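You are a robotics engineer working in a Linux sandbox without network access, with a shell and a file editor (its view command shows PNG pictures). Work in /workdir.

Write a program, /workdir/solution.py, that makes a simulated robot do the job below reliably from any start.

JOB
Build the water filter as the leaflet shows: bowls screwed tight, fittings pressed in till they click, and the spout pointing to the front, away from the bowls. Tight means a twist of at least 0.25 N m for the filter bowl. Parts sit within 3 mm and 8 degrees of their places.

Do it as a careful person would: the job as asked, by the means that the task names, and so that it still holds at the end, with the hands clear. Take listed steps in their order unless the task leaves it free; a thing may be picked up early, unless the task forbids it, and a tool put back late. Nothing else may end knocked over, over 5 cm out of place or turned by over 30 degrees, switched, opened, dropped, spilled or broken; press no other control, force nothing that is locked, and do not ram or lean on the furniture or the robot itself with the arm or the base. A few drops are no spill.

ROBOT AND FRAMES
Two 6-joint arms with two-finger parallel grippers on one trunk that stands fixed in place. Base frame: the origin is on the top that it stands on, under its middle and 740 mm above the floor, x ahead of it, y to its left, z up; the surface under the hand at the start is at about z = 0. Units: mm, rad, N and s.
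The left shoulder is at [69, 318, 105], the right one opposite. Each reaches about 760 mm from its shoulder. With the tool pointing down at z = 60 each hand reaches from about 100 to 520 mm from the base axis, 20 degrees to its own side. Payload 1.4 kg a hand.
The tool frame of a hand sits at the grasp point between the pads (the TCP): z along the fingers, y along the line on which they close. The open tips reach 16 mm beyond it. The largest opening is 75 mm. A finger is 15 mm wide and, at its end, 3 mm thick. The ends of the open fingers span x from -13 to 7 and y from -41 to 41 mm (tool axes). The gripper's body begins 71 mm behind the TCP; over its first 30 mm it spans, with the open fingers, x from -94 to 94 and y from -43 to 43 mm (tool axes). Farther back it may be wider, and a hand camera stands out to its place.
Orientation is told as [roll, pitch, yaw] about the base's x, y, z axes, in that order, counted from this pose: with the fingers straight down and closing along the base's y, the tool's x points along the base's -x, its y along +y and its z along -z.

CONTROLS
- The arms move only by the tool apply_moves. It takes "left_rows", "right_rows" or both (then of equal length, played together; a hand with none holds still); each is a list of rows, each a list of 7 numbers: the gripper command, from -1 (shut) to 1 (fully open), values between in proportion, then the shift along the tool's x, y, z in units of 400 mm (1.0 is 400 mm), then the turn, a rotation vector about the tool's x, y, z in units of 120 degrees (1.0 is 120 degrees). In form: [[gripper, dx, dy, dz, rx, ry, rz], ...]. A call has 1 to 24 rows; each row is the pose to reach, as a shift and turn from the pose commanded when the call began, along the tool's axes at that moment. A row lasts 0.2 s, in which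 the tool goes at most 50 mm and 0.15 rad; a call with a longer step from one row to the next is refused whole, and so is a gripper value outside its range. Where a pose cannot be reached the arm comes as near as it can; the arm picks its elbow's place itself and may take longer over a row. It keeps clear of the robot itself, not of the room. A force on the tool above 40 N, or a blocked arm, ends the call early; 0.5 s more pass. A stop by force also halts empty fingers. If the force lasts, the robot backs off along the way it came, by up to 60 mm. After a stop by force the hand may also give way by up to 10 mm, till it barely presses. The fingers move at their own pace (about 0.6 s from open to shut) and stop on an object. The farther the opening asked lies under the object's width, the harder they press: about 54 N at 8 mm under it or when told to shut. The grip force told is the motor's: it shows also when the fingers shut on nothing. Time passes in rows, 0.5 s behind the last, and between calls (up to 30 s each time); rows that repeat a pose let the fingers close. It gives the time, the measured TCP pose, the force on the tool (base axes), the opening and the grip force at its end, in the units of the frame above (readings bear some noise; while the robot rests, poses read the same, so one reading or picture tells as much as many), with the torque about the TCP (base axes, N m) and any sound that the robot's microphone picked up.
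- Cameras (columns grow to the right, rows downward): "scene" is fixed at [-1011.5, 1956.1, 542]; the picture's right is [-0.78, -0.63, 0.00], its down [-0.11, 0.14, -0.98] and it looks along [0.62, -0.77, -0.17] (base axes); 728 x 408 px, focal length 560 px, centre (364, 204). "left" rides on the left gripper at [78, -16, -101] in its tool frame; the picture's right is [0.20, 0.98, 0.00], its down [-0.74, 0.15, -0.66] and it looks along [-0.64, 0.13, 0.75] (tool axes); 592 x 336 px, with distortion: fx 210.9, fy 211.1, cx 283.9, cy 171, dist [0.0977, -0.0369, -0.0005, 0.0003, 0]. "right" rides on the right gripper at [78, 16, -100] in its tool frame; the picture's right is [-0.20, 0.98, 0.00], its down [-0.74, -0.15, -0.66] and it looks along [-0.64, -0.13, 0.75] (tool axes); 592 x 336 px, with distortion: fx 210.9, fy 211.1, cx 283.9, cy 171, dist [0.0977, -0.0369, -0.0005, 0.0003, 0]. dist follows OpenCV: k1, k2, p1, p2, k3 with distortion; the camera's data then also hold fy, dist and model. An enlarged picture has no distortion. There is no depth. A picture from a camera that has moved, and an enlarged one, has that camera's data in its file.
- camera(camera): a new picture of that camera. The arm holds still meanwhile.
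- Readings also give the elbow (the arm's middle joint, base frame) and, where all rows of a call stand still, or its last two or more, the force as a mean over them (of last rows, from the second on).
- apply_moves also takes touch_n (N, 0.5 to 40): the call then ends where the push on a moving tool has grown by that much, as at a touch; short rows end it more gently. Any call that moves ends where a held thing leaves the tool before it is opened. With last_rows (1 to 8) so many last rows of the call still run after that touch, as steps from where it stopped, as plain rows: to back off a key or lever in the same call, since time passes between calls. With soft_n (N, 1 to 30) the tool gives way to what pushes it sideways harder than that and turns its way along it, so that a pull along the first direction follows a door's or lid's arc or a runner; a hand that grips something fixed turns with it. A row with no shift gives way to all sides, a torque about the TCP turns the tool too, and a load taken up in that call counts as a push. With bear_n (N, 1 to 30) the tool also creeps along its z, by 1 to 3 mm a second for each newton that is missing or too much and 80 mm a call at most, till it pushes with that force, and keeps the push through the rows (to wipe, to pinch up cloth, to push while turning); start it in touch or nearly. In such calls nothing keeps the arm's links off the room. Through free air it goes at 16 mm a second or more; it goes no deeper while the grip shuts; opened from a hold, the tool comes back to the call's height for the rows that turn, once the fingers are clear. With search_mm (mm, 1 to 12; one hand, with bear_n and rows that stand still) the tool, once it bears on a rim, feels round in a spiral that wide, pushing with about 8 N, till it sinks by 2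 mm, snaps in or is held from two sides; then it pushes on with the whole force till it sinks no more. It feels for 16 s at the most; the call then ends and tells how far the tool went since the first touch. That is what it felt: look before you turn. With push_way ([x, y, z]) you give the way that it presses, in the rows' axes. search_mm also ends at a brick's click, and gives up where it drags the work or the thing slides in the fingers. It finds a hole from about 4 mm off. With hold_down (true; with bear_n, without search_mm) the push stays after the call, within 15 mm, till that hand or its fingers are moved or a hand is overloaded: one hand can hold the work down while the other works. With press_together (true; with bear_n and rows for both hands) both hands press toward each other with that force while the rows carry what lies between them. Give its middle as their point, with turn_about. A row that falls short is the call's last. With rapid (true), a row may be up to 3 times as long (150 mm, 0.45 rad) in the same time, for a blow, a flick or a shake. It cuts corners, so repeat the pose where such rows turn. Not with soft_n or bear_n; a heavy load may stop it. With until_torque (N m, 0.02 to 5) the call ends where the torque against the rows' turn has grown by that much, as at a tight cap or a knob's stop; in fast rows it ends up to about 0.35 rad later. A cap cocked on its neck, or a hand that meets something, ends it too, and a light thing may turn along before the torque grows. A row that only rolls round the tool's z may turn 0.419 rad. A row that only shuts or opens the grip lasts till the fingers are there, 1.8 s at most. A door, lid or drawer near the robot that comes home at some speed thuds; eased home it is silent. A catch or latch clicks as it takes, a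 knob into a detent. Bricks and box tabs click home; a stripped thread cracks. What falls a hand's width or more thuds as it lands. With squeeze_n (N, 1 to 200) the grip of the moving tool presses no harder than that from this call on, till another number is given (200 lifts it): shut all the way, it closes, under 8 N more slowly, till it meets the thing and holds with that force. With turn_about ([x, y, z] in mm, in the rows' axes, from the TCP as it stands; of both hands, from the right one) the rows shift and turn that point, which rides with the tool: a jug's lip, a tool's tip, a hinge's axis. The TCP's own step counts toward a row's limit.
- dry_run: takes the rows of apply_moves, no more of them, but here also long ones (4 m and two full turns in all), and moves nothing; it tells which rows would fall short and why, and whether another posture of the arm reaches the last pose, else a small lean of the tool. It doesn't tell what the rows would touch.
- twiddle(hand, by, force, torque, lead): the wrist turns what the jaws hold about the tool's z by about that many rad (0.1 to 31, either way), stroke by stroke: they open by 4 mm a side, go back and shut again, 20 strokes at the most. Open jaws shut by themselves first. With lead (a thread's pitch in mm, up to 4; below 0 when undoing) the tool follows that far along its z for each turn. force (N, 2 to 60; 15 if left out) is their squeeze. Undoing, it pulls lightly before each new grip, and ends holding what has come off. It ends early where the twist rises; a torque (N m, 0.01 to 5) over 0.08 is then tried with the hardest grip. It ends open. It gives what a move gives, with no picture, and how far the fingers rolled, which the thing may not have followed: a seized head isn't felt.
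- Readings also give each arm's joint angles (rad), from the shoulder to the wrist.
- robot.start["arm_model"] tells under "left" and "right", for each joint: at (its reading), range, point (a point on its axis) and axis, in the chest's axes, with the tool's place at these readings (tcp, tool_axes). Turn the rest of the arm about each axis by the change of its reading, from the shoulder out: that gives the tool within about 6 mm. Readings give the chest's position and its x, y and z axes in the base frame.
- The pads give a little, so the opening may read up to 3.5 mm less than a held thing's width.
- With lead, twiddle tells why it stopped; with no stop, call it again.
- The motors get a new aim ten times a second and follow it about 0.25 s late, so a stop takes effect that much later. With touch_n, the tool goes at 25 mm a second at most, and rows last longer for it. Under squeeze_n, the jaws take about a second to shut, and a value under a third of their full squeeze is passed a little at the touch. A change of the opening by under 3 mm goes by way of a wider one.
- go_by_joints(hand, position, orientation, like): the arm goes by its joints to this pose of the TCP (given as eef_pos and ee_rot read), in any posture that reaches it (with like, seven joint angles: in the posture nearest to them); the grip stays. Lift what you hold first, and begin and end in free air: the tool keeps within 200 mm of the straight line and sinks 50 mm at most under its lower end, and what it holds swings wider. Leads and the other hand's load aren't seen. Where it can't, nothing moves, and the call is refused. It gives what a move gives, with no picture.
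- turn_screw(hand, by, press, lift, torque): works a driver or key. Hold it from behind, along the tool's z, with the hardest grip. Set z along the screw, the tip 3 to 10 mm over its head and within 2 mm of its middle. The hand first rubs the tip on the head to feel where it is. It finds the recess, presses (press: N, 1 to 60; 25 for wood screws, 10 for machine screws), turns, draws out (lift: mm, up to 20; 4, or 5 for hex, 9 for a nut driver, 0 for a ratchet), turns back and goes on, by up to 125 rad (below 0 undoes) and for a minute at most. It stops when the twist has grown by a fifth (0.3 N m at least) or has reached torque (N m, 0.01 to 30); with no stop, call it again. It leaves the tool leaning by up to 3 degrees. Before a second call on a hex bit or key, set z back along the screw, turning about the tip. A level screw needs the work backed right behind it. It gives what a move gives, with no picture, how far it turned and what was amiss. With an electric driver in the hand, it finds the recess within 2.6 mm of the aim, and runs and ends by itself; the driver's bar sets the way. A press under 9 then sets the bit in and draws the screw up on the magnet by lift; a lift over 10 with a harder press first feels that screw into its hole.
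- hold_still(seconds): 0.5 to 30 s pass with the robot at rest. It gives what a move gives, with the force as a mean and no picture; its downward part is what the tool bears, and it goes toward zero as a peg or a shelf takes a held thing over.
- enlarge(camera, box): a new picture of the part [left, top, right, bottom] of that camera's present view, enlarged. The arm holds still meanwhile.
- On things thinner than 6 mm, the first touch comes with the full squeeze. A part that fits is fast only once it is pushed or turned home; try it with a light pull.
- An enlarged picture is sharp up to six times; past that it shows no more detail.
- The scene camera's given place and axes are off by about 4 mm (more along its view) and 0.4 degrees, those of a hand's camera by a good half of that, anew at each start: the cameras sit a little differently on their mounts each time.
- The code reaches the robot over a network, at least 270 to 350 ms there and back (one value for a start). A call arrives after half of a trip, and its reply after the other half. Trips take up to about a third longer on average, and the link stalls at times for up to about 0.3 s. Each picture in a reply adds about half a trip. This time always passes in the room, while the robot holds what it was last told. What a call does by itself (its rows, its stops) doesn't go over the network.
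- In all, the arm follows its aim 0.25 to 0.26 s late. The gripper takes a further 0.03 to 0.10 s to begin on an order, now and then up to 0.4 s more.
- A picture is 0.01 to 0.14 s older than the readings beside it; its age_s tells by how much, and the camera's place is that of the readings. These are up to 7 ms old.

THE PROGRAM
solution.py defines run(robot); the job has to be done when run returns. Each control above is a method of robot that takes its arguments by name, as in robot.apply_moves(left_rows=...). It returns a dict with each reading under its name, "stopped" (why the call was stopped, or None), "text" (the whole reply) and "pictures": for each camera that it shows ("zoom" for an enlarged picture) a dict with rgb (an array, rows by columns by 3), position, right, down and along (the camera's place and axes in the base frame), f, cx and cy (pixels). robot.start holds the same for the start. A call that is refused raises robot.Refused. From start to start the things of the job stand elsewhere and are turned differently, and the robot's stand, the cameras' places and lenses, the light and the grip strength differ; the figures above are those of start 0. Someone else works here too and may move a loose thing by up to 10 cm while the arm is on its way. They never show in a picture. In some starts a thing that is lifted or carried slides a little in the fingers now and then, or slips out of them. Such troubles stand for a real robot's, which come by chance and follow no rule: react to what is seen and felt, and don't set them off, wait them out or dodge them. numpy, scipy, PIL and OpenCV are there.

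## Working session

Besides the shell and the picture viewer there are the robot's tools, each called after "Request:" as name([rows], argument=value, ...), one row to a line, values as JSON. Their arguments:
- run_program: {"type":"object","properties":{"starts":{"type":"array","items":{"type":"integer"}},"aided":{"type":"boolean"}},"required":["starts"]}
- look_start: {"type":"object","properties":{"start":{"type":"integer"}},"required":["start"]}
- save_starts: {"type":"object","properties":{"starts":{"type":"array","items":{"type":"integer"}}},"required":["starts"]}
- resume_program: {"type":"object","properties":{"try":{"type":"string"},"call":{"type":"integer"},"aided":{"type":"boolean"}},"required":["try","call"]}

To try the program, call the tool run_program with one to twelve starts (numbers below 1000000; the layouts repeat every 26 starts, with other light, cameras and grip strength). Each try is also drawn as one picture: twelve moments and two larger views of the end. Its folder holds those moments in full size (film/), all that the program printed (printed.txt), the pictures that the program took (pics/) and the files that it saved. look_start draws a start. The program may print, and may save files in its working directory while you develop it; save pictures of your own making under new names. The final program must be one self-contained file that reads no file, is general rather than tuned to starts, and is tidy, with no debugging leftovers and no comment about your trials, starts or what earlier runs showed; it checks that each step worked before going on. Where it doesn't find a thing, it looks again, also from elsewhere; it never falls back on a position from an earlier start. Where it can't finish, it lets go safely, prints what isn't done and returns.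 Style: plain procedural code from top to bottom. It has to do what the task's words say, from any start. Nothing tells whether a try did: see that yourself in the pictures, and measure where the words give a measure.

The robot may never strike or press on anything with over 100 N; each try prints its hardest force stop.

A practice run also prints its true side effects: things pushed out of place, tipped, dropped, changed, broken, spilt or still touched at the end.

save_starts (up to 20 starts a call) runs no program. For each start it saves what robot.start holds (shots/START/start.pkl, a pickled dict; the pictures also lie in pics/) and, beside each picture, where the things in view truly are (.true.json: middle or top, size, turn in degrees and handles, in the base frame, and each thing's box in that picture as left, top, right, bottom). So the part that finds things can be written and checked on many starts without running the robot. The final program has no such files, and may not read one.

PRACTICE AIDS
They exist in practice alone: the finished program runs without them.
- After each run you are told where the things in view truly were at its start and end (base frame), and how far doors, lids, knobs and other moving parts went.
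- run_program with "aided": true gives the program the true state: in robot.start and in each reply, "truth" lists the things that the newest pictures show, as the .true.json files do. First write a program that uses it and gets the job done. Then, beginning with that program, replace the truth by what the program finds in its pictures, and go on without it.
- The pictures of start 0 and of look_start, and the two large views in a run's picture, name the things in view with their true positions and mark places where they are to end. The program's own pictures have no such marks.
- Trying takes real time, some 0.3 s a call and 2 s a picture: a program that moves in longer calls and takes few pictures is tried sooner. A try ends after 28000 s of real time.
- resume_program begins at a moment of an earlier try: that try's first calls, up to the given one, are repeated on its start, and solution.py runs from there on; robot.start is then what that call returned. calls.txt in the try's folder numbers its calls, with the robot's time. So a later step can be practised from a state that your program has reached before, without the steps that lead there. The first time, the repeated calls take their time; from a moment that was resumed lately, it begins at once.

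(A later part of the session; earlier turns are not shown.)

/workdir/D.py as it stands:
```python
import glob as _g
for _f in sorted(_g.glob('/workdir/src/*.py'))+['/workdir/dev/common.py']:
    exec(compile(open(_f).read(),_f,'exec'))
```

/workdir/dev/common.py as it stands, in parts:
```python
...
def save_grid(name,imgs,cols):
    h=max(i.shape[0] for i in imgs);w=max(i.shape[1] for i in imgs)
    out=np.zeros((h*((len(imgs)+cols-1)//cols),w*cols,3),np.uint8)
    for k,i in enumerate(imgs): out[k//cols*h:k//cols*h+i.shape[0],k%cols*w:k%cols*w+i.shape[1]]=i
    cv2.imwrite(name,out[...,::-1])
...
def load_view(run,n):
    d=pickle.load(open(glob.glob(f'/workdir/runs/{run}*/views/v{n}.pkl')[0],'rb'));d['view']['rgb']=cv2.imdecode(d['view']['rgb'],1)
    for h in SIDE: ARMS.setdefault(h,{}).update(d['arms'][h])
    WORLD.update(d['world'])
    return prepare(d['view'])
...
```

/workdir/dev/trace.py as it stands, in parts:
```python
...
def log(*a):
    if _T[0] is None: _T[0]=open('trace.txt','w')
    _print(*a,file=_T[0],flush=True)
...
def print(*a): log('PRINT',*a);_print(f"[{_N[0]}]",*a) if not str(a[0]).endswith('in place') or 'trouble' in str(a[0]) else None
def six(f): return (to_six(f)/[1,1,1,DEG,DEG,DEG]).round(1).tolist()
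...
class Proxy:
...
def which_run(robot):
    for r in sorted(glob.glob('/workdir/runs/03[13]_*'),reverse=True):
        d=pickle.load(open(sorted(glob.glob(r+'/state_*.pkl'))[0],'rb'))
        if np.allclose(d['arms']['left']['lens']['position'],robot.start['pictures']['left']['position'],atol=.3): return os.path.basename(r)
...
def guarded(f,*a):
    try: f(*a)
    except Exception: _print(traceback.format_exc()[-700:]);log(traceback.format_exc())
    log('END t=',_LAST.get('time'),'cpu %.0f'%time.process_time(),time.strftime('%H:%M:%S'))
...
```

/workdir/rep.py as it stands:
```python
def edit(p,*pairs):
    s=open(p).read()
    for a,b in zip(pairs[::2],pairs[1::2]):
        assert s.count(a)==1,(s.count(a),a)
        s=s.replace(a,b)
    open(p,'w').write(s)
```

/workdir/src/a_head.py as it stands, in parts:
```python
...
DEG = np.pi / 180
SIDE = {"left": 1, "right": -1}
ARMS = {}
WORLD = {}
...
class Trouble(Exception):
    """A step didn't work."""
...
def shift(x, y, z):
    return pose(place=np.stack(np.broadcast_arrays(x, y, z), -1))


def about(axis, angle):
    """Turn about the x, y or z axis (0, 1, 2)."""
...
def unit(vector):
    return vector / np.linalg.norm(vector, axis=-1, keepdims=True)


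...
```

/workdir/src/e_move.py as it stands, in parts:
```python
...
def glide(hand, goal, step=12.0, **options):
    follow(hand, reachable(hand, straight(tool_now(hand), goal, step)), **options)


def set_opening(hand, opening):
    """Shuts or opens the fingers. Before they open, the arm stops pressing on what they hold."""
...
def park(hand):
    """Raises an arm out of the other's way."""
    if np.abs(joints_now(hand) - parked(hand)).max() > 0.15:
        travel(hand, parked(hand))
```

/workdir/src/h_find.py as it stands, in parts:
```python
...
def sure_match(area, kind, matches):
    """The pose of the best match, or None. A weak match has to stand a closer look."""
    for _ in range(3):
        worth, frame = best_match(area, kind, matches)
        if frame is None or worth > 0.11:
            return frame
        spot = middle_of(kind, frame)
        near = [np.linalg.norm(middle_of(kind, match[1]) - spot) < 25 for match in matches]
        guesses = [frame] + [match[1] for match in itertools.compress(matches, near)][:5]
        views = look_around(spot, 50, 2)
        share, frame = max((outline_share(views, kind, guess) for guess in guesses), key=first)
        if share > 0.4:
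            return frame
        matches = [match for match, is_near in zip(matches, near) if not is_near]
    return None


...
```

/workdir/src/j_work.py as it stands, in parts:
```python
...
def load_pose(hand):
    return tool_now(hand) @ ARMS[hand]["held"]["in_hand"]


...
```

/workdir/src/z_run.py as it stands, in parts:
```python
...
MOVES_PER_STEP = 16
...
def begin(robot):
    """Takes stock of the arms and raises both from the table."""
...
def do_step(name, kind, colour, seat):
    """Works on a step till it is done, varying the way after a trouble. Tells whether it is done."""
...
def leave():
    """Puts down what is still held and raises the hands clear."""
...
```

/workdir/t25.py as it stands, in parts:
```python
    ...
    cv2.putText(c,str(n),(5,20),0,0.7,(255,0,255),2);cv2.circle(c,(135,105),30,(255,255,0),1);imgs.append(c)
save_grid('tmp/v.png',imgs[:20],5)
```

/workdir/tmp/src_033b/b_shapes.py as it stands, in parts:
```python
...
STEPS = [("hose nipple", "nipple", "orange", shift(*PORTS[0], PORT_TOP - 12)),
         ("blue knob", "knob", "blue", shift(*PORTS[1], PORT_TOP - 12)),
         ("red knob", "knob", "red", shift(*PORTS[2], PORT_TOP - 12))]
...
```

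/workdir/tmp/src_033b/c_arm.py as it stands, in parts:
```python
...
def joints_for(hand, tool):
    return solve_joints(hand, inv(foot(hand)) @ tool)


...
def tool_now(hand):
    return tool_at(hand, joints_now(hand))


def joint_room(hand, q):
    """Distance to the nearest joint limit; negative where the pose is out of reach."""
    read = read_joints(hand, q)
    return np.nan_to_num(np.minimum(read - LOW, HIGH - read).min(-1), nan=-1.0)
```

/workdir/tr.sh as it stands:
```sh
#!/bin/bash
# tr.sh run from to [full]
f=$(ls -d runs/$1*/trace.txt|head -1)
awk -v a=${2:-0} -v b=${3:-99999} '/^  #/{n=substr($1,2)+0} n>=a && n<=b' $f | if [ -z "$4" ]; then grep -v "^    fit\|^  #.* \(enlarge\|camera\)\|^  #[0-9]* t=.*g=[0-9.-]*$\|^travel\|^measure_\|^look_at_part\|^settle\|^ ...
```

Request:
run_program(starts=[30,51,29,68])

```text
start 30: the program ran to its end; ended at 380 s after 138 calls; force stops 0; side effects: none; picture: runs/034_start30/film.png
truly, at the start (base frame, mm): filter base middle [382.0, 57.0, 36.0], turned 91.0 degrees; seal ring middle [213.0, 298.0, 23.0], turned 91.0 degrees; sediment cartridge middle [484.0, 317.0, 43.0], turned -90.0 degrees; seal ring middle [215.0, 212.0, 23.0], turned 91.0 degrees; carbon cartridge middle [328.0, 329.0, 43.0], turned -29.0 degrees; seal ring middle [217.0, 126.0, 23.0], turned 91.0 degrees; ceramic cartridge middle [425.0, 306.0, 43.0], turned -108.0 degrees; filter bowl middle [257.0, -192.0, 54.0], turned 87.0 degrees; filter bowl middle [360.0, -169.0, 54.0], turned 83.0 degrees; filter bowl middle [442.0, -162.0, 54.0], turned 87.0 degrees; hose nipple middle [135.0, 275.0, 23.0], turned -27.0 degrees; blue knob middle [131.0, 109.0, 17.0], turned -31.0 degrees; red knob middle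 [267.0, -19.0, 17.0], turned 117.0 degrees; spout middle [180.0, -130.0, 73.0], turned 12.0 degrees; glass peg middle [395.0, -263.0, 61.0], turned 93.0 degrees; corner post middle [360.0, -260.0, 50.0], turned 90.0 degrees
truly, at the end (base frame, mm): filter base middle [382.0, 57.0, 36.0], turned 91.0 degrees; seal ring middle [213.0, 298.0, 23.0], turned 91.0 degrees; sediment cartridge middle [484.0, 317.0, 43.0], turned -90.0 degrees; seal ring middle [215.0, 212.0, 23.0], turned 91.0 degrees; carbon cartridge middle [328.0, 329.0, 43.0], turned -29.0 degrees; seal ring middle [217.0, 126.0, 23.0], turned 91.0 degrees; ceramic cartridge middle [425.0, 306.0, 43.0], turned -108.0 degrees; filter bowl middle [257.0, -192.0, 54.0], turned 87.0 degrees; filter bowl middle [360.0, -169.0, 54.0], turned 83.0 degrees; filter bowl middle [442.0, -162.0, 54.0], turned 87.0 degrees; hose nipple middle [135.0, 275.0, 23.0], turned -27.0 degrees; blue knob middle [131.0, 109.0, 17.0], turned -31.0 degrees; red knob middle [267.0, -19.0, 17.0], turned 117.0 degrees; spout middle [180.0, -130.0, 73.0], turned 12.0 degrees; fittings block middle [162.0, -42.0, 10.0], turned -78.0 degrees; corner post middle [228.0, -260.0, 50.0], turned 90.0 degrees

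start 51: the program ran to its end; ended at 310 s after 118 calls; force stops 0; side effects: none; picture: runs/034_start51/film.png
truly, at the start (base frame, mm): filter base middle [357.0, 317.0, 36.0], turned -90.0 degrees; seal ring middle [230.0, 536.0, 23.0], turned 92.0 degrees; sediment cartridge middle [408.0, 532.0, 43.0], turned 140.0 degrees; seal ring middle [233.0, 450.0, 23.0], turned 92.0 degrees; carbon cartridge middle [341.0, 550.0, 43.0], turned -113.0 degrees; seal ring middle [236.0, 364.0, 23.0], turned 92.0 degrees; ceramic cartridge middle [483.0, 539.0, 43.0], turned 30.0 degrees; filter bowl middle [321.0, 95.0, 54.0], turned 90.0 degrees; filter bowl middle [416.0, 108.0, 54.0], turned 85.0 degrees; filter bowl middle [540.0, 75.0, 54.0], turned 73.0 degrees; hose nipple middle [123.0, 416.0, 23.0], turned -56.0 degrees; blue knob middle [145.0, 303.0, 17.0], turned 171.0 degrees; red knob middle [380.0, 37.0, 17.0], turned -77.0 degrees; spout middle [253.0, 92.0, 73.0], turned -1.0 degrees; drip tray middle [411.0, -310.0, 11.0], turned -90.0 degrees; long rail middle [267.0, -310.0, 7.0], turned -90.0 degrees
truly, at the end (base frame, mm): filter base middle [357.0, 317.0, 36.0], turned -90.0 degrees; seal ring middle [230.0, 536.0, 23.0], turned 92.0 degrees; sediment cartridge middle [408.0, 532.0, 43.0], turned 140.0 degrees; seal ring middle [233.0, 450.0, 23.0], turned 92.0 degrees; carbon cartridge middle [341.0, 550.0, 43.0], turned -113.0 degrees; seal ring middle [236.0, 364.0, 23.0], turned 92.0 degrees; ceramic cartridge middle [483.0, 539.0, 43.0], turned 30.0 degrees; filter bowl middle [321.0, 95.0, 54.0], turned 90.0 degrees; filter bowl middle [416.0, 108.0, 54.0], turned 85.0 degrees; filter bowl middle [540.0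, 75.0, 54.0], turned 73.0 degrees; blue knob middle [145.0, 303.0, 17.0], turned 171.0 degrees; red knob middle [380.0, 37.0, 17.0], turned -77.0 degrees; spout middle [253.0, 92.0, 73.0], turned -1.0 degrees; fittings block middle [255.0, 182.0, 10.0], turned -91.0 degrees; corner post middle [278.0, -10.0, 50.0], turned 90.0 degrees; drain stopper middle [234.0, -10.0, 26.0], turned 90.0 degrees

start 29: the program ran to its end; ended at 415 s after 143 calls; force stops 0; side effects: none; picture: runs/034_start29/film.png
truly, at the start (base frame, mm): filter base middle [322.0, 99.0, 36.0], turned -86.0 degrees; seal ring middle [188.0, 314.0, 23.0], turned 89.0 degrees; sediment cartridge middle [269.0, 365.0, 43.0], turned 176.0 degrees; seal ring middle [187.0, 228.0, 23.0], turned 89.0 degrees; carbon cartridge middle [438.0, 262.0, 43.0], turned -13.0 degrees; ceramic cartridge middle [93.0, 122.0, 43.0], turned -114.0 degrees; filter bowl middle [290.0, -128.0, 54.0], turned -91.0 degrees; filter bowl middle [365.0, -160.0, 54.0], turned 74.0 degrees; filter bowl middle [441.0, -73.0, 54.0], turned 95.0 degrees; red knob middle [34.0, 160.0, 17.0], turned 97.0 degrees; spout middle [178.0, -142.0, 11.0], turned 16.0 degrees; glass peg middle [403.0, -260.0, 60.0], turned 90.0 degrees; corner post middle [360.0, -260.0, 50.0], turned 90.0 degrees; glass peg middle [448.0, -260.0, 60.0], turned 90.0 degrees; corner post middle [316.0, -260.0, 50.0], turned 90.0 degrees; peg block middle [316.0, -260.0, 11.0], turned -90.0 degrees
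truly, at the end (base frame, mm): filter base middle [322.0, 99.0, 36.0], turned -86.0 degrees; seal ring middle [188.0, 314.0, 23.0], turned 89.0 degrees; sediment cartridge middle [269.0, 365.0, 43.0], turned 176.0 degrees; seal ring middle [187.0, 228.0, 23.0], turned 89.0 degrees; carbon cartridge middle [438.0, 262.0, 43.0], turned -13.0 degrees; seal ring middle [186.0, 142.0, 23.0], turned 89.0 degrees; ceramic cartridge middle [93.0, 122.0, 43.0], turned -114.0 degrees; filter bowl middle [290.0, -128.0, 54.0], turned -91.0 degrees; filter bowl middle [365.0, -160.0, 54.0], turned 74.0 degrees; filter bowl middle [441.0, -73.0, 54.0], turned 95.0 degrees; blue knob middle [125.0, 4.0, 17.0], turned -149.0 degrees; red knob middle [34.0, 160.0, 17.0], turned 97.0 degrees; spout middle [178.0, -142.0, 11.0], turned 16.0 degrees; corner post middle [228.0, -260.0, 50.0], turned 90.0 degrees; drain stopper middle [184.0, -260.0, 26.0], turned 90.0 degrees; peg block middle [316.0, -260.0, 11.0], turned -90.0 degrees

start 68: the program ran to its end; ended at 368 s after 137 calls; force stops 0; side effects: none; picture: runs/034_start68/film.png
truly, at the start (base frame, mm): filter base middle [430.0, 102.0, 36.0], turned -98.0 degrees; seal ring middle [188.0, 315.0, 23.0], turned 97.0 degrees; sediment cartridge middle [317.0, 385.0, 43.0], turned -148.0 degrees; seal ring middle [199.0, 230.0, 23.0], turned 97.0 degrees; carbon cartridge middle [516.0, 372.0, 43.0], turned 97.0 degrees; seal ring middle [210.0, 145.0, 23.0], turned 97.0 degrees; ceramic cartridge middle [309.0, 284.0, 43.0], turned 42.0 degrees; filter bowl middle [328.0, -125.0, 54.0], turned 87.0 degrees; filter bowl middle [408.0, -105.0, 54.0], turned 90.0 degrees; filter bowl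 middle [495.0, -105.0, 54.0], turned 90.0 degrees; hose nipple middle [448.0, -159.0, 23.0], turned -98.0 degrees; blue knob middle [160.0, 68.0, 17.0], turned 34.0 degrees; red knob middle [307.0, 110.0, 17.0], turned 14.0 degrees; spout middle [208.0, -136.0, 73.0], turned -13.0 degrees; corner post middle [410.0, -210.0, 50.0], turned 90.0 degrees; short rail middle [396.0, -313.0, 7.0], turned 0.0 degrees
truly, at the end (base frame, mm): filter base middle [430.0, 102.0, 36.0], turned -98.0 degrees; seal ring middle [188.0, 315.0, 23.0], turned 97.0 degrees; sediment cartridge middle [317.0, 385.0, 43.0], turned -148.0 degrees; seal ring middle [199.0, 230.0, 23.0], turned 97.0 degrees; carbon cartridge middle [516.0, 372.0, 43.0], turned 97.0 degrees; seal ring middle [210.0, 145.0, 23.0], turned 97.0 degrees; ceramic cartridge middle [309.0, 284.0, 43.0], turned 42.0 degrees; filter bowl middle [328.0, -125.0, 54.0], turned 87.0 degrees; filter bowl middle [408.0, -105.0, 54.0], turned 90.0 degrees; filter bowl middle [495.0, -105.0, 54.0], turned 90.0 degrees; hose nipple middle [448.0, -159.0, 23.0], turned -98.0 degrees; blue knob middle [160.0, 68.0, 17.0], turned 34.0 degrees; red knob middle [307.0, 110.0, 17.0], turned 14.0 degrees; spout middle [208.0, -136.0, 73.0], turned -13.0 degrees; corner post middle [278.0, -210.0, 50.0], turned 90.0 degrees; corner post middle [322.0, -210.0, 50.0], turned 90.0 degrees
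```

```bash
cd /workdir; for r in 30 51 29 68; do echo == $r; grep "^MATCH \(spout\|nipple\)\|close$\|RESULT\|ONES\|PRINT\|Trace" runs/034_start$r/trace.txt | tr -s ' ' | cut -c1-70 | paste -sd'|' | fold -w 220; done
```

```text
== 30
MATCH nipple 0.151 [134.8 275.2 24.4]|MATCH spout 0.202 [ 180.5 -133.1 55.1]|FALSE ONES|MATCH spout 0.029 [ 451.1 -274.5 57.7]|SHARE spout 0.17 [ 453.5 -274.4 56.5] tilt 1 close|SHARE spout 0.18 [ 453.5 -275.1 55.2] tilt
 1 close|SHARE spout 0.12 [ 459.1 -288.1 56.1] tilt 1 close|SHARE spout 0.15 [ 436.4 -289.2 55.9] tilt 1 close|SHARE spout 0.20 [ 471.5 -260.7 56.4] tilt 1 close|SHARE spout 0.11 [ 441.6 -280.1 55.8] tilt 0 close|MATCH s
pout 0.035 [ 365.8 -270.9 53.8]|SHARE spout 0.28 [ 366.2 -272.9 52.9] tilt 0 close|SHARE spout 0.28 [ 359.7 -272.6 57. ] tilt 1 close|SHARE spout 0.22 [ 354.4 -268.2 57.6] tilt 1 close|SHARE spout 0.21 [ 351.3 -252.6 59.
5] tilt 2 close|SHARE spout 0.17 [ 359.1 -283.2 55.5] tilt 1 close|MATCH spout 0.029 [ 308.6 -253.5 55.5]|SHARE spout 0.28 [ 307.9 -254.1 53.9] tilt 1 close|SHARE spout 0.30 [ 307. -254.3 55. ] tilt 1 close|SHARE spout 0
.17 [ 315.1 -275.6 56.8] tilt 0 close|SHARE spout 0.21 [ 297. -265.4 56.6] tilt 1 close|RESULT spout False|MATCH nipple 0.031 [323.5 641.4 23.6]|SHARE nipple 0.20 [323.6 641.9 24.5] tilt 179 close|SHARE nipple 0.22 [323.
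9 641.6 24.6] tilt 178 close|SHARE nipple 0.16 [317.5 656.5 9.6] tilt 94 close|SHARE nipple 0.17 [320.2 637.1 23.6] tilt 0 close|MATCH nipple 0.028 [250.8 635.3 24.1]|SHARE nipple 0.17 [250.1 634.4 23.6] tilt 1 close|SHA
RE nipple 0.19 [251. 634.6 22.4] tilt 0 close|SHARE nipple 0.19 [249.1 625.2 22.5] tilt 179 close|SHARE nipple 0.10 [255.2 632.8 11.2] tilt 94 close|SHARE nipple 0.11 [255.2 652.2 9.1] tilt 94 close|MATCH nipple 0.023 [2
79.8 603.3 9.6]|SHARE nipple 0.11 [277.5 600.7 10.1] tilt 94 close|SHARE nipple 0.14 [265.2 595.4 23.3] tilt 179 close|SHARE nipple 0.14 [259.2 614.7 10.9] tilt 94 close|SHARE nipple 0.17 [268. 599.6 11.6] tilt 94 close|
SHARE nipple 0.15 [280.2 600.3 12.1] tilt 94 close|SHARE nipple 0.18 [281.7 600. 21.5] tilt 0 close|RESULT nipple False|TRUE ONES|SHARE cartridge 0.68 [486.1 317.9 42.3] tilt 1 close|SHARE knob 0.65 [267.3 -18.4 19.7] ti
lt 1 close|SHARE nipple 0.57 [134.5 275.2 24.5] tilt 1 close|SHARE spout 0.61 [ 181.5 -131.5 51.9] tilt 1 close
== 51
MATCH nipple 0.128 [123.5 415. 22.4]|MATCH spout 0.169 [255.3 86.6 54.6]|FALSE ONES|MATCH spout 0.036 [255.8 -2.7 55.7]|SHARE spout 0.16 [253.1 -3.9 55.6] tilt 1 close|SHARE spout 0.14 [257.2 -2.2 57.5] tilt 1 close|MATC
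H spout 0.034 [ 614.7 -189.4 12.5]|SHARE spout 0.23 [ 615.8 -190.3 11.6] tilt 95 close|SHARE spout 0.25 [ 616.2 -190.5 11.2] tilt 94 close|SHARE spout 0.16 [ 627.2 -167. 10.5] tilt 94 close|SHARE spout 0.18 [ 610.8 -181.
6 11. ] tilt 94 close|SHARE spout 0.12 [ 620.9 -178.1 11.7] tilt 95 close|MATCH spout 0.033 [ 352.5 -167.2 55.2]|SHARE spout 0.19 [ 352.2 -166.6 55.3] tilt 1 close|SHARE spout 0.20 [ 352.2 -166.4 56.5] tilt 0 close|SHARE
 spout 0.12 [ 337.3 -149.2 57.8] tilt 1 close|SHARE spout 0.10 [ 336.4 -152.5 56.2] tilt 0 close|RESULT spout False|MATCH nipple 0.000 None|RESULT nipple False|TRUE ONES|SHARE cartridge 0.75 [409.5 529.1 41.8] tilt 0 clo
se|SHARE knob 0.70 [379.8 33.9 16.7] tilt 0 close|SHARE nipple 0.72 [126.4 411.4 25. ] tilt 1 close|SHARE spout 0.65 [254.6 90. 57.9] tilt 0 close
== 29
MATCH nipple 0.192 [117.2 50.1 23.1]|MATCH spout 0.076 [ 193.5 -135.7 11.9]|SHARE spout 0.42 [ 193.5 -134.3 10.8] tilt 94 close|SHARE spout 0.43 [ 193.4 -134.3 10.7] tilt 95 close|SHARE spout 0.13 [ 194.8 -128.8 11.4] ti
lt 95 close|FALSE ONES|MATCH spout 0.031 [247.7 658.3 8.9]|SHARE spout 0.13 [245.7 654.5 8.9] tilt 95 close|SHARE spout 0.12 [254.4 657.1 12.2] tilt 94 close|SHARE spout 0.11 [229.4 652. 11.7] tilt 94 close|MATCH spout 0
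.025 [200.1 11. 57.1]|SHARE spout 0.13 [202.6 9.2 56.6] tilt 1 close|SHARE spout 0.16 [201. 12.4 53.6] tilt 1 close|SHARE spout 0.12 [197.7 14.5 54.3] tilt 0 close|SHARE spout 0.06 [217.4 18. 56.1] tilt 0 close|SHARE spo
ut 0.10 [198.7 -4. 54.7] tilt 0 close|MATCH spout 0.022 [ 430.4 -269.3 56.2]|SHARE spout 0.15 [ 431.2 -269.5 58.2] tilt 3 close|SHARE spout 0.16 [ 431.2 -269.6 58.5] tilt 3 close|SHARE spout 0.13 [ 449.1 -257.1 58.2] til
t 1 close|RESULT spout False|MATCH nipple 0.029 [182.1 665.2 11.4]|SHARE nipple 0.15 [183.3 665.1 11.8] tilt 94 close|SHARE nipple 0.20 [183.2 662.3 10.8] tilt 94 close|SHARE nipple 0.17 [177.9 657. 23.5] tilt 179 close|
SHARE nipple 0.16 [187.7 658.3 23.3] tilt 0 close|SHARE nipple 0.19 [193.5 654.8 22.7] tilt 180 close|MATCH nipple 0.027 [160.6 695.5 23.9]|SHARE nipple 0.18 [162.4 695.3 24.6] tilt 179 close|SHARE nipple 0.17 [165.5 690
.6 24.6] tilt 179 close|SHARE nipple 0.22 [169.5 694.1 11.9] tilt 94 close|MATCH nipple 0.020 [320. 640.6 24.1]|SHARE nipple 0.15 [320.6 642.6 25. ] tilt 180 close|SHARE nipple 0.19 [320.7 645.4 22.2] tilt 180 close|SHAR
E nipple 0.17 [317.1 647.6 9.9] tilt 94 close|RESULT nipple False|TRUE ONES|SHARE cartridge 0.58 [268.3 365.9 44.1] tilt 0 close|SHARE knob 0.57 [ 34.4 161.4 16. ] tilt 1 close|SHARE nipple 0.54 [117.1 49.9 22.5] tilt 1 
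close|SHARE spout 0.43 [ 192.9 -133.7 8.5] tilt 94 close
== 68
MATCH nipple 0.130 [ 449. -159. 21.5]|MATCH spout 0.223 [ 207.4 -138.8 56. ]|FALSE ONES|MATCH spout 0.051 [ 428.6 -116.5 55.2]|SHARE spout 0.15 [ 428.6 -115.5 53.8] tilt 1 close|SHARE spout 0.18 [ 430.2 -138.9 53.1] tilt
 1 close|SHARE spout 0.15 [ 428.7 -115.3 54.2] tilt 0 close|SHARE spout 0.16 [ 413.3 -108.6 57.1] tilt 2 close|SHARE spout 0.20 [ 407.1 -126.4 56.9] tilt 2 close|MATCH spout 0.028 [ 338.2 -262.6 54.8]|SHARE spout 0.17 [ 
338.9 -263. 57.9] tilt 1 close|SHARE spout 0.18 [ 337. -262.5 57.6] tilt 1 close|SHARE spout 0.16 [ 358.1 -274.8 54.8] tilt 1 close|SHARE spout 0.14 [ 336.7 -269. 55.9] tilt 1 close|SHARE spout 0.13 [ 342.7 -279.6 58. ] 
tilt 1 close|MATCH spout 0.025 [ 305.5 -315.1 55. ]|SHARE spout 0.12 [ 301.1 -318.7 55.1] tilt 2 close|SHARE spout 0.10 [ 302.5 -317.2 57. ] tilt 1 close|SHARE spout 0.08 [ 284.9 -326.8 56.5] tilt 0 close|SHARE spout 0.1
4 [ 298.4 -302. 56. ] tilt 1 close|SHARE spout 0.09 [ 298.4 -310.8 55.8] tilt 1 close|RESULT spout False|MATCH nipple 0.022 [316. 651.3 10.1]|SHARE nipple 0.18 [318.6 650.4 9.9] tilt 94 close|SHARE nipple 0.19 [318.5 650
.4 10.1] tilt 94 close|SHARE nipple 0.20 [317.7 646.2 23.3] tilt 179 close|SHARE nipple 0.15 [316.6 661.9 10. ] tilt 94 close|SHARE nipple 0.14 [327.3 648.7 21.9] tilt 179 close|SHARE nipple 0.11 [308.8 654.8 23.2] tilt 
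180 close|MATCH nipple 0.022 [372. 684.4 24.2]|SHARE nipple 0.17 [369.6 684.3 25.7] tilt 180 close|SHARE nipple 0.16 [371.3 688.8 24.5] tilt 179 close|SHARE nipple 0.19 [370.5 695.2 10.8] tilt 94 close|MATCH nipple 0.017
 [247.3 692.5 23.5]|SHARE nipple 0.18 [247.3 695.5 23.5] tilt 179 close|SHARE nipple 0.18 [247.4 695.7 22.3] tilt 179 close|SHARE nipple 0.15 [254.5 683.5 22.8] tilt 0 close|RESULT nipple False|TRUE ONES|SHARE cartridge 
0.67 [317. 385.5 41.4] tilt 0 close|SHARE knob 0.71 [307.3 110.1 16.1] tilt 1 close|SHARE nipple 0.75 [ 448.8 -160.6 21.8] tilt 1 close|SHARE spout 0.64 [ 207.1 -138.4 56.4] tilt 0 close
```

```bash
cd /workdir; python3 - <<'E'
from rep import edit
edit('src/h_find.py','if share > 0.4:','if share > 0.35:')
E
cat > dev/m6.py <<'E'
# lets each part fall once, to practise the recovery
_bring_over=bring_over;DROPS={}
def drop(hand):
    log('DROP at',six(load_pose(hand)))
    set_opening(hand,73);set_opening(hand,0)
    raise Trouble('let fall on purpose')
def bring_over(hand,target,rise):
    mode=DROPS.pop(len(WORLD['fitted']),None)
    if mode=='near':
        way=unit((target[:3,3]-load_pose(hand)[:3,3])*[1,1,0])
        goal=shift(*(np.array([-way[0],-way[1],0])*(45 if ARMS[hand]['held']['kind']=='ring' else 10)+[0,0,30]))@tool_now(hand)@about(1,8*DEG)
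        if joint_room(hand,joints_for(hand,goal))>0: glide(hand,goal)
        drop(hand)
    _bring_over(hand,target,rise)
    if mode=='over':
        glide(hand,shift(-9,6,10)@tool_now(hand));drop(hand)
def job(robot):
    run=which_run(robot);log('LIKE',run);k=int(run.split('start')[1])
    steps=PICK[k]
    DROPS.update({i:m for i,(s,m) in enumerate(steps)})
    path=min(glob.glob(f'/workdir/runs/{run}/state_*.pkl'),key=lambda f:int(f.split('_')[-1][:-4]))
    d=pickle.load(open(path,'rb'));begin(robot)
    for h in SIDE: ARMS[h]['error']=d['arms'][h]['error']
    for h in SIDE: park(h)
    WORLD.update({k:d['world'][k] for k in('base','loose','fixtures','clutter','sightings')})
    ks=[s for s,m in steps];STEPS[:]=[STEPS[k] for k in ks]+[s for k,s in enumerate(STEPS) if k not in ks]
    for step in STEPS[:len(ks)]:
        if not do_step(*step):
            print('GAVE UP',step[0]);leave()
            WORLD['loose']=[p for p in WORLD['loose'] if (p['kind'],p['colour'])!=step[1:3] or step[1] in('ring','bowl')]
            WORLD['fitted'].append(dict(kind=step[1],seat=shift(0,0,-900)))
    leave()
SEARCHES_PER_STEP=2;MOVES_PER_STEP=9
PICK={58:[(0,'near'),(1,'over'),(3,'near'),(6,'near'),(9,'near'),(12,'near')],
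      59:[(0,'over'),(2,'near'),(4,'over'),(7,'over'),(10,'over'),(12,'over')]}
def run(robot): guarded(job,Proxy(robot))
E
./build.sh dev/trace.py dev/m6.py
```

```text
(no output)
```

Request:
run_program(starts=[58,59])

```text
start 58: the program ran to its end; ended at 1228 s after 554 calls; force stops 0; side effects: none; picture: runs/035_start58/film.png
truly, at the start (base frame, mm): filter base middle [406.0, 220.0, 36.0], turned -90.0 degrees; seal ring middle [246.0, 441.0, 23.0], turned 90.0 degrees; sediment cartridge middle [168.0, 425.0, 43.0], turned 171.0 degrees; seal ring middle [246.0, 355.0, 23.0], turned 90.0 degrees; carbon cartridge middle [484.0, 474.0, 43.0], turned -83.0 degrees; seal ring middle [246.0, 269.0, 23.0], turned 90.0 degrees; ceramic cartridge middle [374.0, 450.0, 43.0], turned -112.0 degrees; filter bowl middle [321.0, -35.0, 54.0], turned 95.0 degrees; filter bowl middle [402.0, -14.0, 54.0], turned 162.0 degrees; filter bowl middle [493.0, -2.0, 54.0], turned 111.0 degrees; hose nipple middle [505.0, 312.0, 23.0], turned 152.0 degrees; blue knob middle [313.0, 203.0, 17.0], turned -104.0 degrees; red knob middle [506.0, 207.0, 17.0], turned -141.0 degrees; spout middle [232.0, 28.0, 73.0], turned 0.0 degrees; short rail middle [396.0, -213.0, 7.0], turned 0.0 degrees; drip tray middle [411.0, -410.0, 11.0], turned -90.0 degrees
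truly, at the end (base frame, mm): filter base middle [406.0, 220.0, 36.0], turned -90.0 degrees; seal ring middle [206.0, 466.0, 13.0], turned 82.0 degrees; sediment cartridge middle [428.0, 309.0, 95.0], turned 51.0 degrees; seal ring middle [429.0, 308.0, 37.0], turned 80.0 degrees; carbon cartridge middle [484.0, 474.0, 43.0], turned -83.0 degrees; seal ring middle [246.0, 269.0, 23.0], turned 90.0 degrees; ceramic cartridge middle [374.0, 450.0, 43.0], turned -112.0 degrees; filter bowl middle [321.0, -35.0, 54.0], turned 95.0 degrees; filter bowl middle [402.0, -14.0, 54.0], turned 162.0 degrees; filter bowl middle [428.0, 308.0, 92.0], turned 154.0 degrees; hose nipple middle [366.0, 352.0, 59.0], turned 19.0 degrees; blue knob middle [366.0, 264.0, 53.0], turned -64.0 degrees; red knob middle [506.0, 207.0, 17.0], turned -141.0 degrees; spout middle [344.0, 88.0, 102.0], turned -90.0 degrees; long rail middle [267.0, -410.0, 7.0], turned -90.0 degrees; ring board middle [246.0, 355.0, 12.0], turned -90.0 degrees
[17] trouble: let fall on purpose
[91] trouble: let fall on purpose
[145] trouble: the left arm ended short of its goal: stopped in row 5 (left hand): the arm was blocked; the commanded pose is now the measured one
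[199] trouble: let fall on purpose
[248] trouble: let fall on purpose
[305] trouble: let fall on purpose
[313] trouble: the left arm ended short of its goal: it lags far behind
[350] trouble: the base isn't where it was seen
[473] trouble: let fall on purpose

start 59: the program ran to its end; ended at 2286 s after 973 calls; force stops 0; side effects: none; picture: runs/035_start59/film.png
truly, at the start (base frame, mm): filter base middle [397.0, 110.0, 36.0], turned -91.0 degrees; seal ring middle [189.0, 319.0, 23.0], turned 112.0 degrees; sediment cartridge middle [505.0, 220.0, 43.0], turned 80.0 degrees; seal ring middle [222.0, 239.0, 23.0], turned 112.0 degrees; carbon cartridge middle [362.0, 319.0, 43.0], turned -14.0 degrees; seal ring middle [254.0, 160.0, 23.0], turned 112.0 degrees; ceramic cartridge middle [480.0, 341.0, 43.0], turned 108.0 degrees; filter bowl middle [326.0, -117.0, 54.0], turned 67.0 degrees; filter bowl middle [414.0, -100.0, 54.0], turned 91.0 degrees; filter bowl middle [505.0, -137.0, 54.0], turned 97.0 degrees; hose nipple middle [498.0, -59.0, 23.0], turned -16.0 degrees; blue knob middle [301.0, 10.0, 17.0], turned 149.0 degrees; red knob middle [164.0, -51.0, 17.0], turned 124.0 degrees; spout middle [237.0, -84.0, 73.0], turned -3.0 degrees; corner post middle [410.0, -210.0, 50.0], turned 90.0 degrees; short rail middle [396.0, -313.0, 7.0], turned 0.0 degrees
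truly, at the end (base frame, mm): filter base middle [397.0, 110.0, 36.0], turned -91.0 degrees; seal ring middle [190.0, 323.0, 23.0], turned 115.0 degrees; sediment cartridge middle [505.0, 220.0, 43.0], turned 80.0 degrees; seal ring middle [420.0, 109.0, 42.0], turned 72.0 degrees; carbon cartridge middle [419.0, 109.0, 95.0], turned -84.0 degrees; seal ring middle [419.0, 109.0, 37.0], turned 137.0 degrees; ceramic cartridge middle [480.0, 341.0, 43.0], turned 108.0 degrees; filter bowl middle [274.0, 115.0, 33.0], turned 81.0 degrees; filter bowl middle [150.0, 601.0, 27.0], turned 90.0 degrees; filter bowl middle [113.0, 95.0, 27.0], turned 61.0 degrees; hose nipple middle [399.0, 240.0, 44.0], turned 121.0 degrees; blue knob middle [301.0, 10.0, 17.0], turned 149.0 degrees; red knob middle [356.0, 67.0, 53.0], turned -125.0 degrees; spout middle [332.0, -21.0, 102.0], turned -91.0 degrees; plate hoop middle [316.0, -758.0, 47.0], turned 0.0 degrees; long rail middle [267.0, -510.0, 7.0], turned -90.0 degrees
[21] trouble: let fall on purpose
[100] trouble: no orange nipple was found
[169] trouble: no orange nipple was found
[169] GAVE UP hose nipple
[183] trouble: let fall on purpose
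[263] trouble: let fall on purpose
[349] trouble: the ring doesn't go in
[397] trouble: the ring doesn't sit right
[435] trouble: the ring doesn't sit right
[473] trouble: the ring doesn't sit right
[585] trouble: let fall on purpose
[604] trouble: the fingers don't get round the cartridge
[665] trouble: let fall on purpose
[693] trouble: the base isn't where it was seen
[708] trouble: the left arm ended short of its goal: it lags far behind
[770] trouble: the left arm ended short of its goal: it lags far behind
[777] trouble: the base isn't where it was seen
[824] trouble: the base isn't where it was seen
[840] trouble: the base isn't where it was seen
[841] GAVE UP bowl 2
[867] trouble: the spout isn't where it was seen
[899] trouble: let fall on purpose
```

```bash
cd /workdir; for r in 58 59; do echo == $r; grep "PRINT\|^DROP\|^PLAN\|^MATCH\|Trace\|^END" runs/035_start$r/trace.txt | tr -s ' ' | cut -c1-150; done
```

```text
== 58
PLAN nipple orange nipple 0.74 left lean 13 z 41 from [506.3 313.6 -1.8] station None
DROP at [503.5, 313.4, 28.7, -0.4, 0.6, 0.0]
PRINT trouble: let fall on purpose
MATCH nipple 0.074 [526.2 344.7 9.7]
PLAN nipple orange nipple 0.08 left lean 117 z 29 from [504.2 344.5 11.6] station [145.1, 611.5, 11.5, 24.6, 91.6, -22.9]
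PLAN nipple orange nipple 0.42 left lean 58 z 39 from [145.1 611.5 11.5] station None
PRINT hose nipple: in place
PLAN knob blue knob 0.82 left lean 20 z 28 from [314.4 203.4 -0.6] station None
DROP at [357.7, 271.2, 69.2, -0.2, 0.0, 9.7]
PRINT trouble: let fall on purpose
MATCH knob 0.241 [300.5 292. 14. ]
PLAN knob blue knob 0.19 left lean 95 z 23 from [284.5 295.9 14.2] station [145.9, 611.0, 13.0, 23.5, 87.8, -23.5]
PLAN knob blue knob 0.48 left lean 58 z 26 from [145.9 611. 13. ] station None
PRINT trouble: the left arm ended short of its goal: stopped in row 5 (left hand): the arm was blocked; the commanded pose is now the measured one
PRINT blue knob: in place
PLAN ring red ring 0.66 left lean 13 z 13 from [247.4 441. 20.1] station None
DROP at [208.1, 468.1, 83.6, 6.5, 5.7, 0.1]
PRINT trouble: let fall on purpose
MATCH ring 0.141 [206.9 465.2 8.7]
PLAN ring red ring 0.70 left lean 20 z 13 from [247.6 355.8 23.9] station None
PRINT seal ring 1: in place
PLAN cartridge white cartridge 0.75 left lean 28 z 66 from [169.5 423.9 1. ] station None
DROP at [157.3, 418.5, 59.2, -7.8, 2.0, -0.5]
PRINT trouble: let fall on purpose
MATCH cartridge 0.243 [141.1 345.4 19.8]
PLAN cartridge white cartridge 0.15 left lean 65 z 65 from [132.1 303.8 20.2] station None
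PRINT sediment cartridge: in place
PLAN bowl blue bowl 0.57 left lean 43 z 75 from [492.8 -2.4 -0.9] station None
DROP at [493.2, -0.2, 31.3, -0.6, 0.7, 0.1]
PRINT trouble: let fall on purpose
PRINT trouble: the left arm ended short of its goal: it lags far behind
PLAN bowl blue bowl 0.52 left lean 50 z 75 from [165. 600. 0.] station None
PRINT trouble: the base isn't where it was seen
PRINT bowl 1: in place
PLAN spout chrome spout 0.32 right lean 43 z 96 from [231.3 50.8 7.6] station None
DROP at [222.0, 36.4, 62.2, -8.2, -0.1, -2.3]
PRINT trouble: let fall on purpose
MATCH spout 0.088 [201.4 -31.3 10.2]
PLAN spout chrome spout 0.13 left lean 73 z 64 from [209.6 24. 16. ] station [367.3, 89.4, 35.7, -0.0, -0.0, -179.9]
PLAN spout chrome spout 0.61 left lean 43 z 96 from [367.3 89.4 35.7] station None
PRINT spout: in place
END t= 1227.6 cpu 93 00:09:58
== 59
PLAN nipple orange nipple 0.67 left lean 35 z 40 from [500.6 -58.7 -1.8] station None
DROP at [355.5, 246.2, 75.2, -0.8, 0.1, 99.1]
PRINT trouble: let fall on purpose
MATCH nipple 0.000 None
MATCH nipple 0.016 [312.4 648.2 24.1]
MATCH nipple 0.014 [298.7 679.1 21.8]
MATCH nipple 0.012 [340.4 691.4 23.4]
PRINT trouble: no orange nipple was found
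MATCH nipple 0.018 [318.2 654.3 9.2]
MATCH nipple 0.017 [297.3 689.3 22.2]
MATCH nipple 0.008 [340.7 692.5 23.5]
PRINT trouble: no orange nipple was found
PRINT GAVE UP hose nipple
PLAN knob red knob 0.82 right lean 20 z 28 from [164.4 -51.5 -1.3] station None
DROP at [154.9, -61.0, 59.6, -7.1, 5.2, 0.2]
PRINT trouble: let fall on purpose
MATCH knob 0.222 [137.9 -86.5 12. ]
PLAN knob red knob 0.19 left lean 95 z 24 from [147.1 -72.8 11.9] station [289.1, 529.0, 13.0, -110.4, 29.6, 110.4]
PLAN knob red knob 0.49 left lean 58 z 30 from [289.1 529. 13. ] station None
PRINT red knob: in place
PLAN ring red ring 0.66 left lean 13 z 13 from [255.2 159.8 20.6] station None
DROP at [412.6, 114.9, 94.8, 0.1, -0.1, -11.1]
PRINT trouble: let fall on purpose
MATCH ring 0.000 None
PLAN ring red ring 0.70 left lean 13 z 13 from [221.8 239.1 19. ] station None
PRINT trouble: the ring doesn't go in
PRINT trouble: the ring doesn't sit right
MATCH ring 0.000 None
PLAN ring red ring 0.69 left lean 28 z 13 from [421.1 109.3 38.5] station None
PRINT trouble: the ring doesn't sit right
MATCH ring 0.000 None
PLAN ring red ring 0.73 left lean 13 z 13 from [420.5 111.5 38. ] station None
PRINT trouble: the ring doesn't sit right
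MATCH ring 0.000 None
PLAN ring red ring 0.72 left lean 35 z 12 from [420.6 110.3 38.1] station None
PRINT seal ring 2: in place
MATCH ring 0.054 [420.7 110.9 37.5]
PLAN cartridge black cartridge 0.82 left lean 20 z 66 from [363.6 320.6 -2.8] station None
DROP at [412.3, 118.0, 96.0, 0.4, 0.1, -71.2]
PRINT trouble: let fall on purpose
MATCH cartridge 0.243 [387. 173.9 52.1]
PLAN cartridge black cartridge 0.14 left lean 47 z 75 from [423.2 151.7 52.3] station [270.0, 540.0, 0.0, 0.0, 0.0, 0.0]
PRINT trouble: the fingers don't get round the cartridge
PLAN cartridge black cartridge 0.16 left lean 85 z 72 from [423.8 152.4 53.6] station [113.6, 621.0, 18.0, 23.5, 87.8, -23.5]
PLAN cartridge black cartridge 0.60 left lean 58 z 65 from [113.6 621. 18. ] station None
PRINT carbon cartridge: in place
PLAN bowl blue bowl 0.55 left lean 35 z 75 from [ 327.6 -116.8 -0.4] station None
DROP at [411.4, 114.6, 162.7, -0.6, 0.0, 68.7]
PRINT trouble: let fall on purpose
MATCH bowl 0.000 None
PLAN bowl blue bowl 0.57 left lean 35 z 75 from [ 416.5 -100.5 -1.3] station None
PRINT trouble: the base isn't where it was seen
PRINT trouble: the left arm ended short of its goal: it lags far behind
MATCH bowl 0.007 [ 541.9 -222.3 29.2]
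MATCH bowl 0.005 [ 569.7 -216.9 28.1]
MATCH bowl 0.003 [ 592.2 -199.9 27.9]
PLAN bowl blue bowl 0.62 left lean 50 z 75 from [150. 600. 0.] station None
PRINT trouble: the left arm ended short of its goal: it lags far behind
PRINT trouble: the base isn't where it was seen
MATCH bowl 0.000 None
PLAN bowl blue bowl 0.66 right lean 65 z 75 from [ 507.7 -137.4 -1.1] station None
PRINT trouble: the base isn't where it was seen
PRINT trouble: the base isn't where it was seen
PRINT GAVE UP bowl 2
PLAN spout chrome spout 0.64 right lean 35 z 96 from [239.6 -62.2 6.3] station None
PRINT trouble: the spout isn't where it was seen
MATCH spout 0.083 [248.2 -73.7 12.3]
PLAN spout chrome spout 0.15 right lean 55 z 83 from [286.6 -35.9 16.6] station [356.2, -19.9, 35.7, 0.0, 0.0, -16.3]
DROP at [344.8, -12.0, 72.7, 0.4, 0.7, -16.1]
PRINT trouble: let fall on purpose
MATCH spout 0.087 [ 343.7 -101.6 8.6]
PLAN spout chrome spout 0.09 right lean 73 z 64 from [304.8 -63.2 17.1] station [356.2, -19.9, 35.7, 0.0, 0.0, -1.3]
PLAN spout chrome spout 0.61 right lean 43 z 96 from [356.2 -19.9 35.7] station None
PRINT spout: in place
END t= 2285.4 cpu 226 00:34:25
```

```bash
cd /workdir; ls runs/035_start59/views | grep "^v" | sed 's/v//; s/.pkl//' | sort -n | awk '($1>20&&$1<45)||($1>262&&$1<290)||($1>664&&$1<690)' | tr '\n' ' '; ls runs/035_start59/*.pkl | sed 's/.*_//' | sort -n | tr '\n' ' '; ./tr.sh 035_start58 128 150 full | grep -v "fit" | tail -32
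```

```text
26 29 32 34 36 38 40 42 44 269 272 275 278 280 282 286 670 673 675 678 680 682 687 6.pkl 23.pkl 100.pkl 170.pkl 185.pkl 216.pkl 248.pkl 265.pkl 350.pkl 397.pkl 435.pkl 473.pkl 555.pkl 587.pkl 605.pkl 624.pkl 648.pkl 667.pkl 694.pkl 709.pkl 719.pkl 771.pkl 778.pkl 797.pkl 825.pkl 854.pkl 867.pkl 901.pkl 940.pkl   #136 l n=7 p=[363.2,265.5,73] F=[-0.5,2,2.3] w=24.5
  #137 l n=8 p=[362.7,265.3,67.7] F=[-8.3,0.4,6.1] w=24.5
  #138 l n=3 p=[362.5,265.2,66.7] F=[-11,1.2,10.8] w=24.5
  #139 l n=3 p=[362.2,266.3,64.4] F=[-12.2,-0.8,12] w=24.5
ENTER True [-0.4 -0.7 -4.4]
  #140 l n=5 p=[361.1,265.6,58.2] F=[-3.1,-1,6.6] w=24.5
push left 5
  #141 l n=4 p=[360.1,266.2,57.2] F=[-3.3,-1.8,9.8] w=24.5
LAG [1,2,2,3,0,0]
push left 9
  #142 l n=4 p=[359.7,266.1,55.7] F=[-5,-2.1,9.6] w=24.5
LAG [1,3,1,7,-1,0]
push left 13
  #143 l n=4 p=[358.2,266.7,52.8] F=[-4.3,0.1,11.7] w=24.5
LAG [0,3,2,10,0,1]
push left 18
  #144 l n=4 p=[357.1,266.9,51.7] F=[0.3,-1.9,14.5] w=24.5
LAG [0,3,4,14,0,0]
push left 24
  #145 l n=5 p=[360.1,266.4,57.4] F=[-2.4,-0.4,2.6] w=24.5 stops so far: 1 stopped in row 5 (left hand): the arm was blocked
PRINT trouble: the left arm ended short of its goal: stopped in row 5 (left hand): the arm was blocked
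recover
withdraw left
  #146 l n=5 p=[355.8,266.9,73.6] F=[1.5,-0.2,-2.4] w=24.5 stops so far: 1
CHECKPOINT 146 knob blue
bring_over left 20
travel left
  #147 go_by l n=0 p=[357,267.1,79.7] F=[0,-1.1,-3.3] w=24.5 stops so far: 1
  #148 l n=2 p=[363,265.5,109.5] F=[-0.2,0.3,-3.2] w=24.5 stops so far: 1
  #149 l n=14 p=[367.9,269.5,86.4] F=[-3.9,-3.4,-2.1] w=24.5 stops so far: 1
line_up left 12
  #150 l n=4 p=[364.4,268.2,78.7] F=[-0.6,0.3,0.8] w=24.5 stops so far: 1
```

```bash
cd /workdir; python3 - <<'E'
from D import *
imgs=[]
for n in (26,29,32,34,269,272,670,673,675):
    v=load_view('035_start59',n);img=v['rgb'].copy();cv2.putText(img,str(n),(5,20),0,0.7,(255,0,255),2);imgs.append(img)
save_grid('tmp/v.png',imgs,3)
E
./tr.sh 035_start58 113 135 full | grep -v "^    fit\|^travel\|^settle" | cut -c1-150 | tail -28;  ./tr.sh 035_start58 150 175 full | grep -v "^    fit\|^travel\|^settle" | cut -c1-150 | head -24
```

```text
  #117 l n=4 p=[164,595.8,24.9] F=[0.4,-0.2,7.3] w=24.5
let_go left
  #118 l n=1 p=[164.3,595.8,25.7] F=[-1,-0.7,1.8] w=24.5
  #119 l n=4 p=[164.6,595.7,25.9] F=[-1,0.3,-1] w=43.4
withdraw left
  #120 l n=8 p=[166.9,591.2,92.5] F=[-0.7,0.2,-3.1] w=43.4
CHECKPOINT 120 knob blue
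PLAN knob blue knob 0.48 left lean 58 z 26 from [145.9 611.   13. ] station None
take left knob
  #121 go_by l n=0 p=[167.4,591.4,93] F=[-2.2,-0.3,-2.3] w=43.4
  #122 l n=10 p=[202.1,579,75.7] F=[-0.2,0.4,1.6] w=43.4
look_at_part left knob 5
BEST knob 0.60 199 [-3.6,-2.2,-2.4,-0.7,0.4,-0]
BEST knob 0.42 183 [-1.7,-1.4,-8,0.6,-0.5,0]
  #124 l n=5 p=[182.2,587.3,53.9] F=[1.1,0,2] w=43.4
look_at_part left knob 2
BEST knob 0.70 222 [-3.5,0.5,0.3,0.2,-0.6,0]
  #126 l n=6 p=[165.2,595.7,30.4] F=[1.4,-0.2,1.9] w=43.4
  #127 l n=4 p=[165,596.2,30.1] F=[2.7,0.1,3.2] w=24.5
lift left
  #128 l n=6 p=[166.2,595.6,62.2] F=[-0.5,0.2,-2.3] w=24.5
bring_over left 20
  #130 l n=8 p=[240,602.8,157.4] F=[-0.7,-0.1,-2.3] w=24.5
  #131 l n=12 p=[362,268.2,127.1] F=[3.8,0.5,1.5] w=24.5
  #132 l n=6 p=[362.9,268,82.3] F=[-0.6,-0.4,1.7] w=24.5
line_up left 12
  #133 l n=3 p=[363.7,267.4,78.7] F=[1,1.6,2.2] w=24.5
AT [-2.6,1.1,22.1,0.7,0.1,90.8] seat off [-0.5,-0.6,-0.9]
  #150 l n=4 p=[364.4,268.2,78.7] F=[-0.6,0.3,0.8] w=24.5 stops so far: 1
AT [-2.8,-2,21.7,-1.7,4.8,40] seat off [-0.4,-0.5,-0.4]
AT [-2.7,-1.8,21.7,-1.4,4.5,40] seat off [-0.3,-0.5,-0.4]
  #155 l n=7 p=[367.6,266.3,75.3] F=[0.3,-0.7,2] w=24.5 stops so far: 1
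  #156 l n=7 p=[364.5,267.4,72.6] F=[0.5,-1.3,1.8] w=24.5 stops so far: 1
  #157 l n=7 p=[366.5,268.4,74.1] F=[-0.1,-1.3,2.3] w=24.5 stops so far: 1
  #158 l n=8 p=[368.1,265.8,67.7] F=[-3.7,-0.8,2.8] w=24.5 stops so far: 1
  #159 l n=3 p=[368.3,264.8,67.2] F=[-1,0.1,6.5] w=24.5 stops so far: 1
  #160 l n=3 p=[370.2,263.4,66.9] F=[-2.8,-0.2,7.5] w=24.5 stops so far: 1
ENTER False [ 4.5  5.2 -1.5]
  #161 l n=5 p=[368.2,262.6,75.9] F=[-1.2,-0.3,-3.7] w=24.5 stops so far: 1
  #162 l n=4 p=[365.4,266.3,79.7] F=[-0.6,-0.5,-2.7] w=24.5 stops so far: 1
AT [3.8,2,24.1,1.5,-4.8,38.6] seat off [-0.9,-0.4,-0.4]
  #165 l n=7 p=[365.8,268.6,74] F=[0.2,-0.7,2.2] w=24.5 stops so far: 1
  #166 l n=8 p=[366.4,267,68.5] F=[-5.6,0.2,6.2] w=24.5 stops so far: 1
  #167 l n=3 p=[367.5,265.7,68] F=[-5.9,2.5,10.8] w=24.5 stops so far: 1
  #168 l n=3 p=[368.6,265,67.7] F=[-4.8,1.7,10.7] w=24.5 stops so far: 1
ENTER False [ 4.1  4.3 -0.4]
  #169 l n=5 p=[367.5,264.2,75.8] F=[-0.7,-0.1,-2.6] w=24.5 stops so far: 1
  #170 l n=4 p=[365.6,269.2,77.8] F=[0.6,-1.2,-2.8] w=24.5 stops so far: 1
AT [-0.6,1.1,21.5,0.4,-0.5,37.3] seat off [-0.9,-0.1,-0.3]
  #173 l n=7 p=[364,271.9,73.8] F=[0.3,-1.2,2.4] w=24.5 stops so far: 1
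  #174 l n=7 p=[363,271,72.7] F=[-0.6,0,2] w=24.5 stops so far: 1
  #175 l n=8 p=[362.6,268.9,62.5] F=[-0.6,-1.7,1.4] w=24.5 stops so far: 1
```

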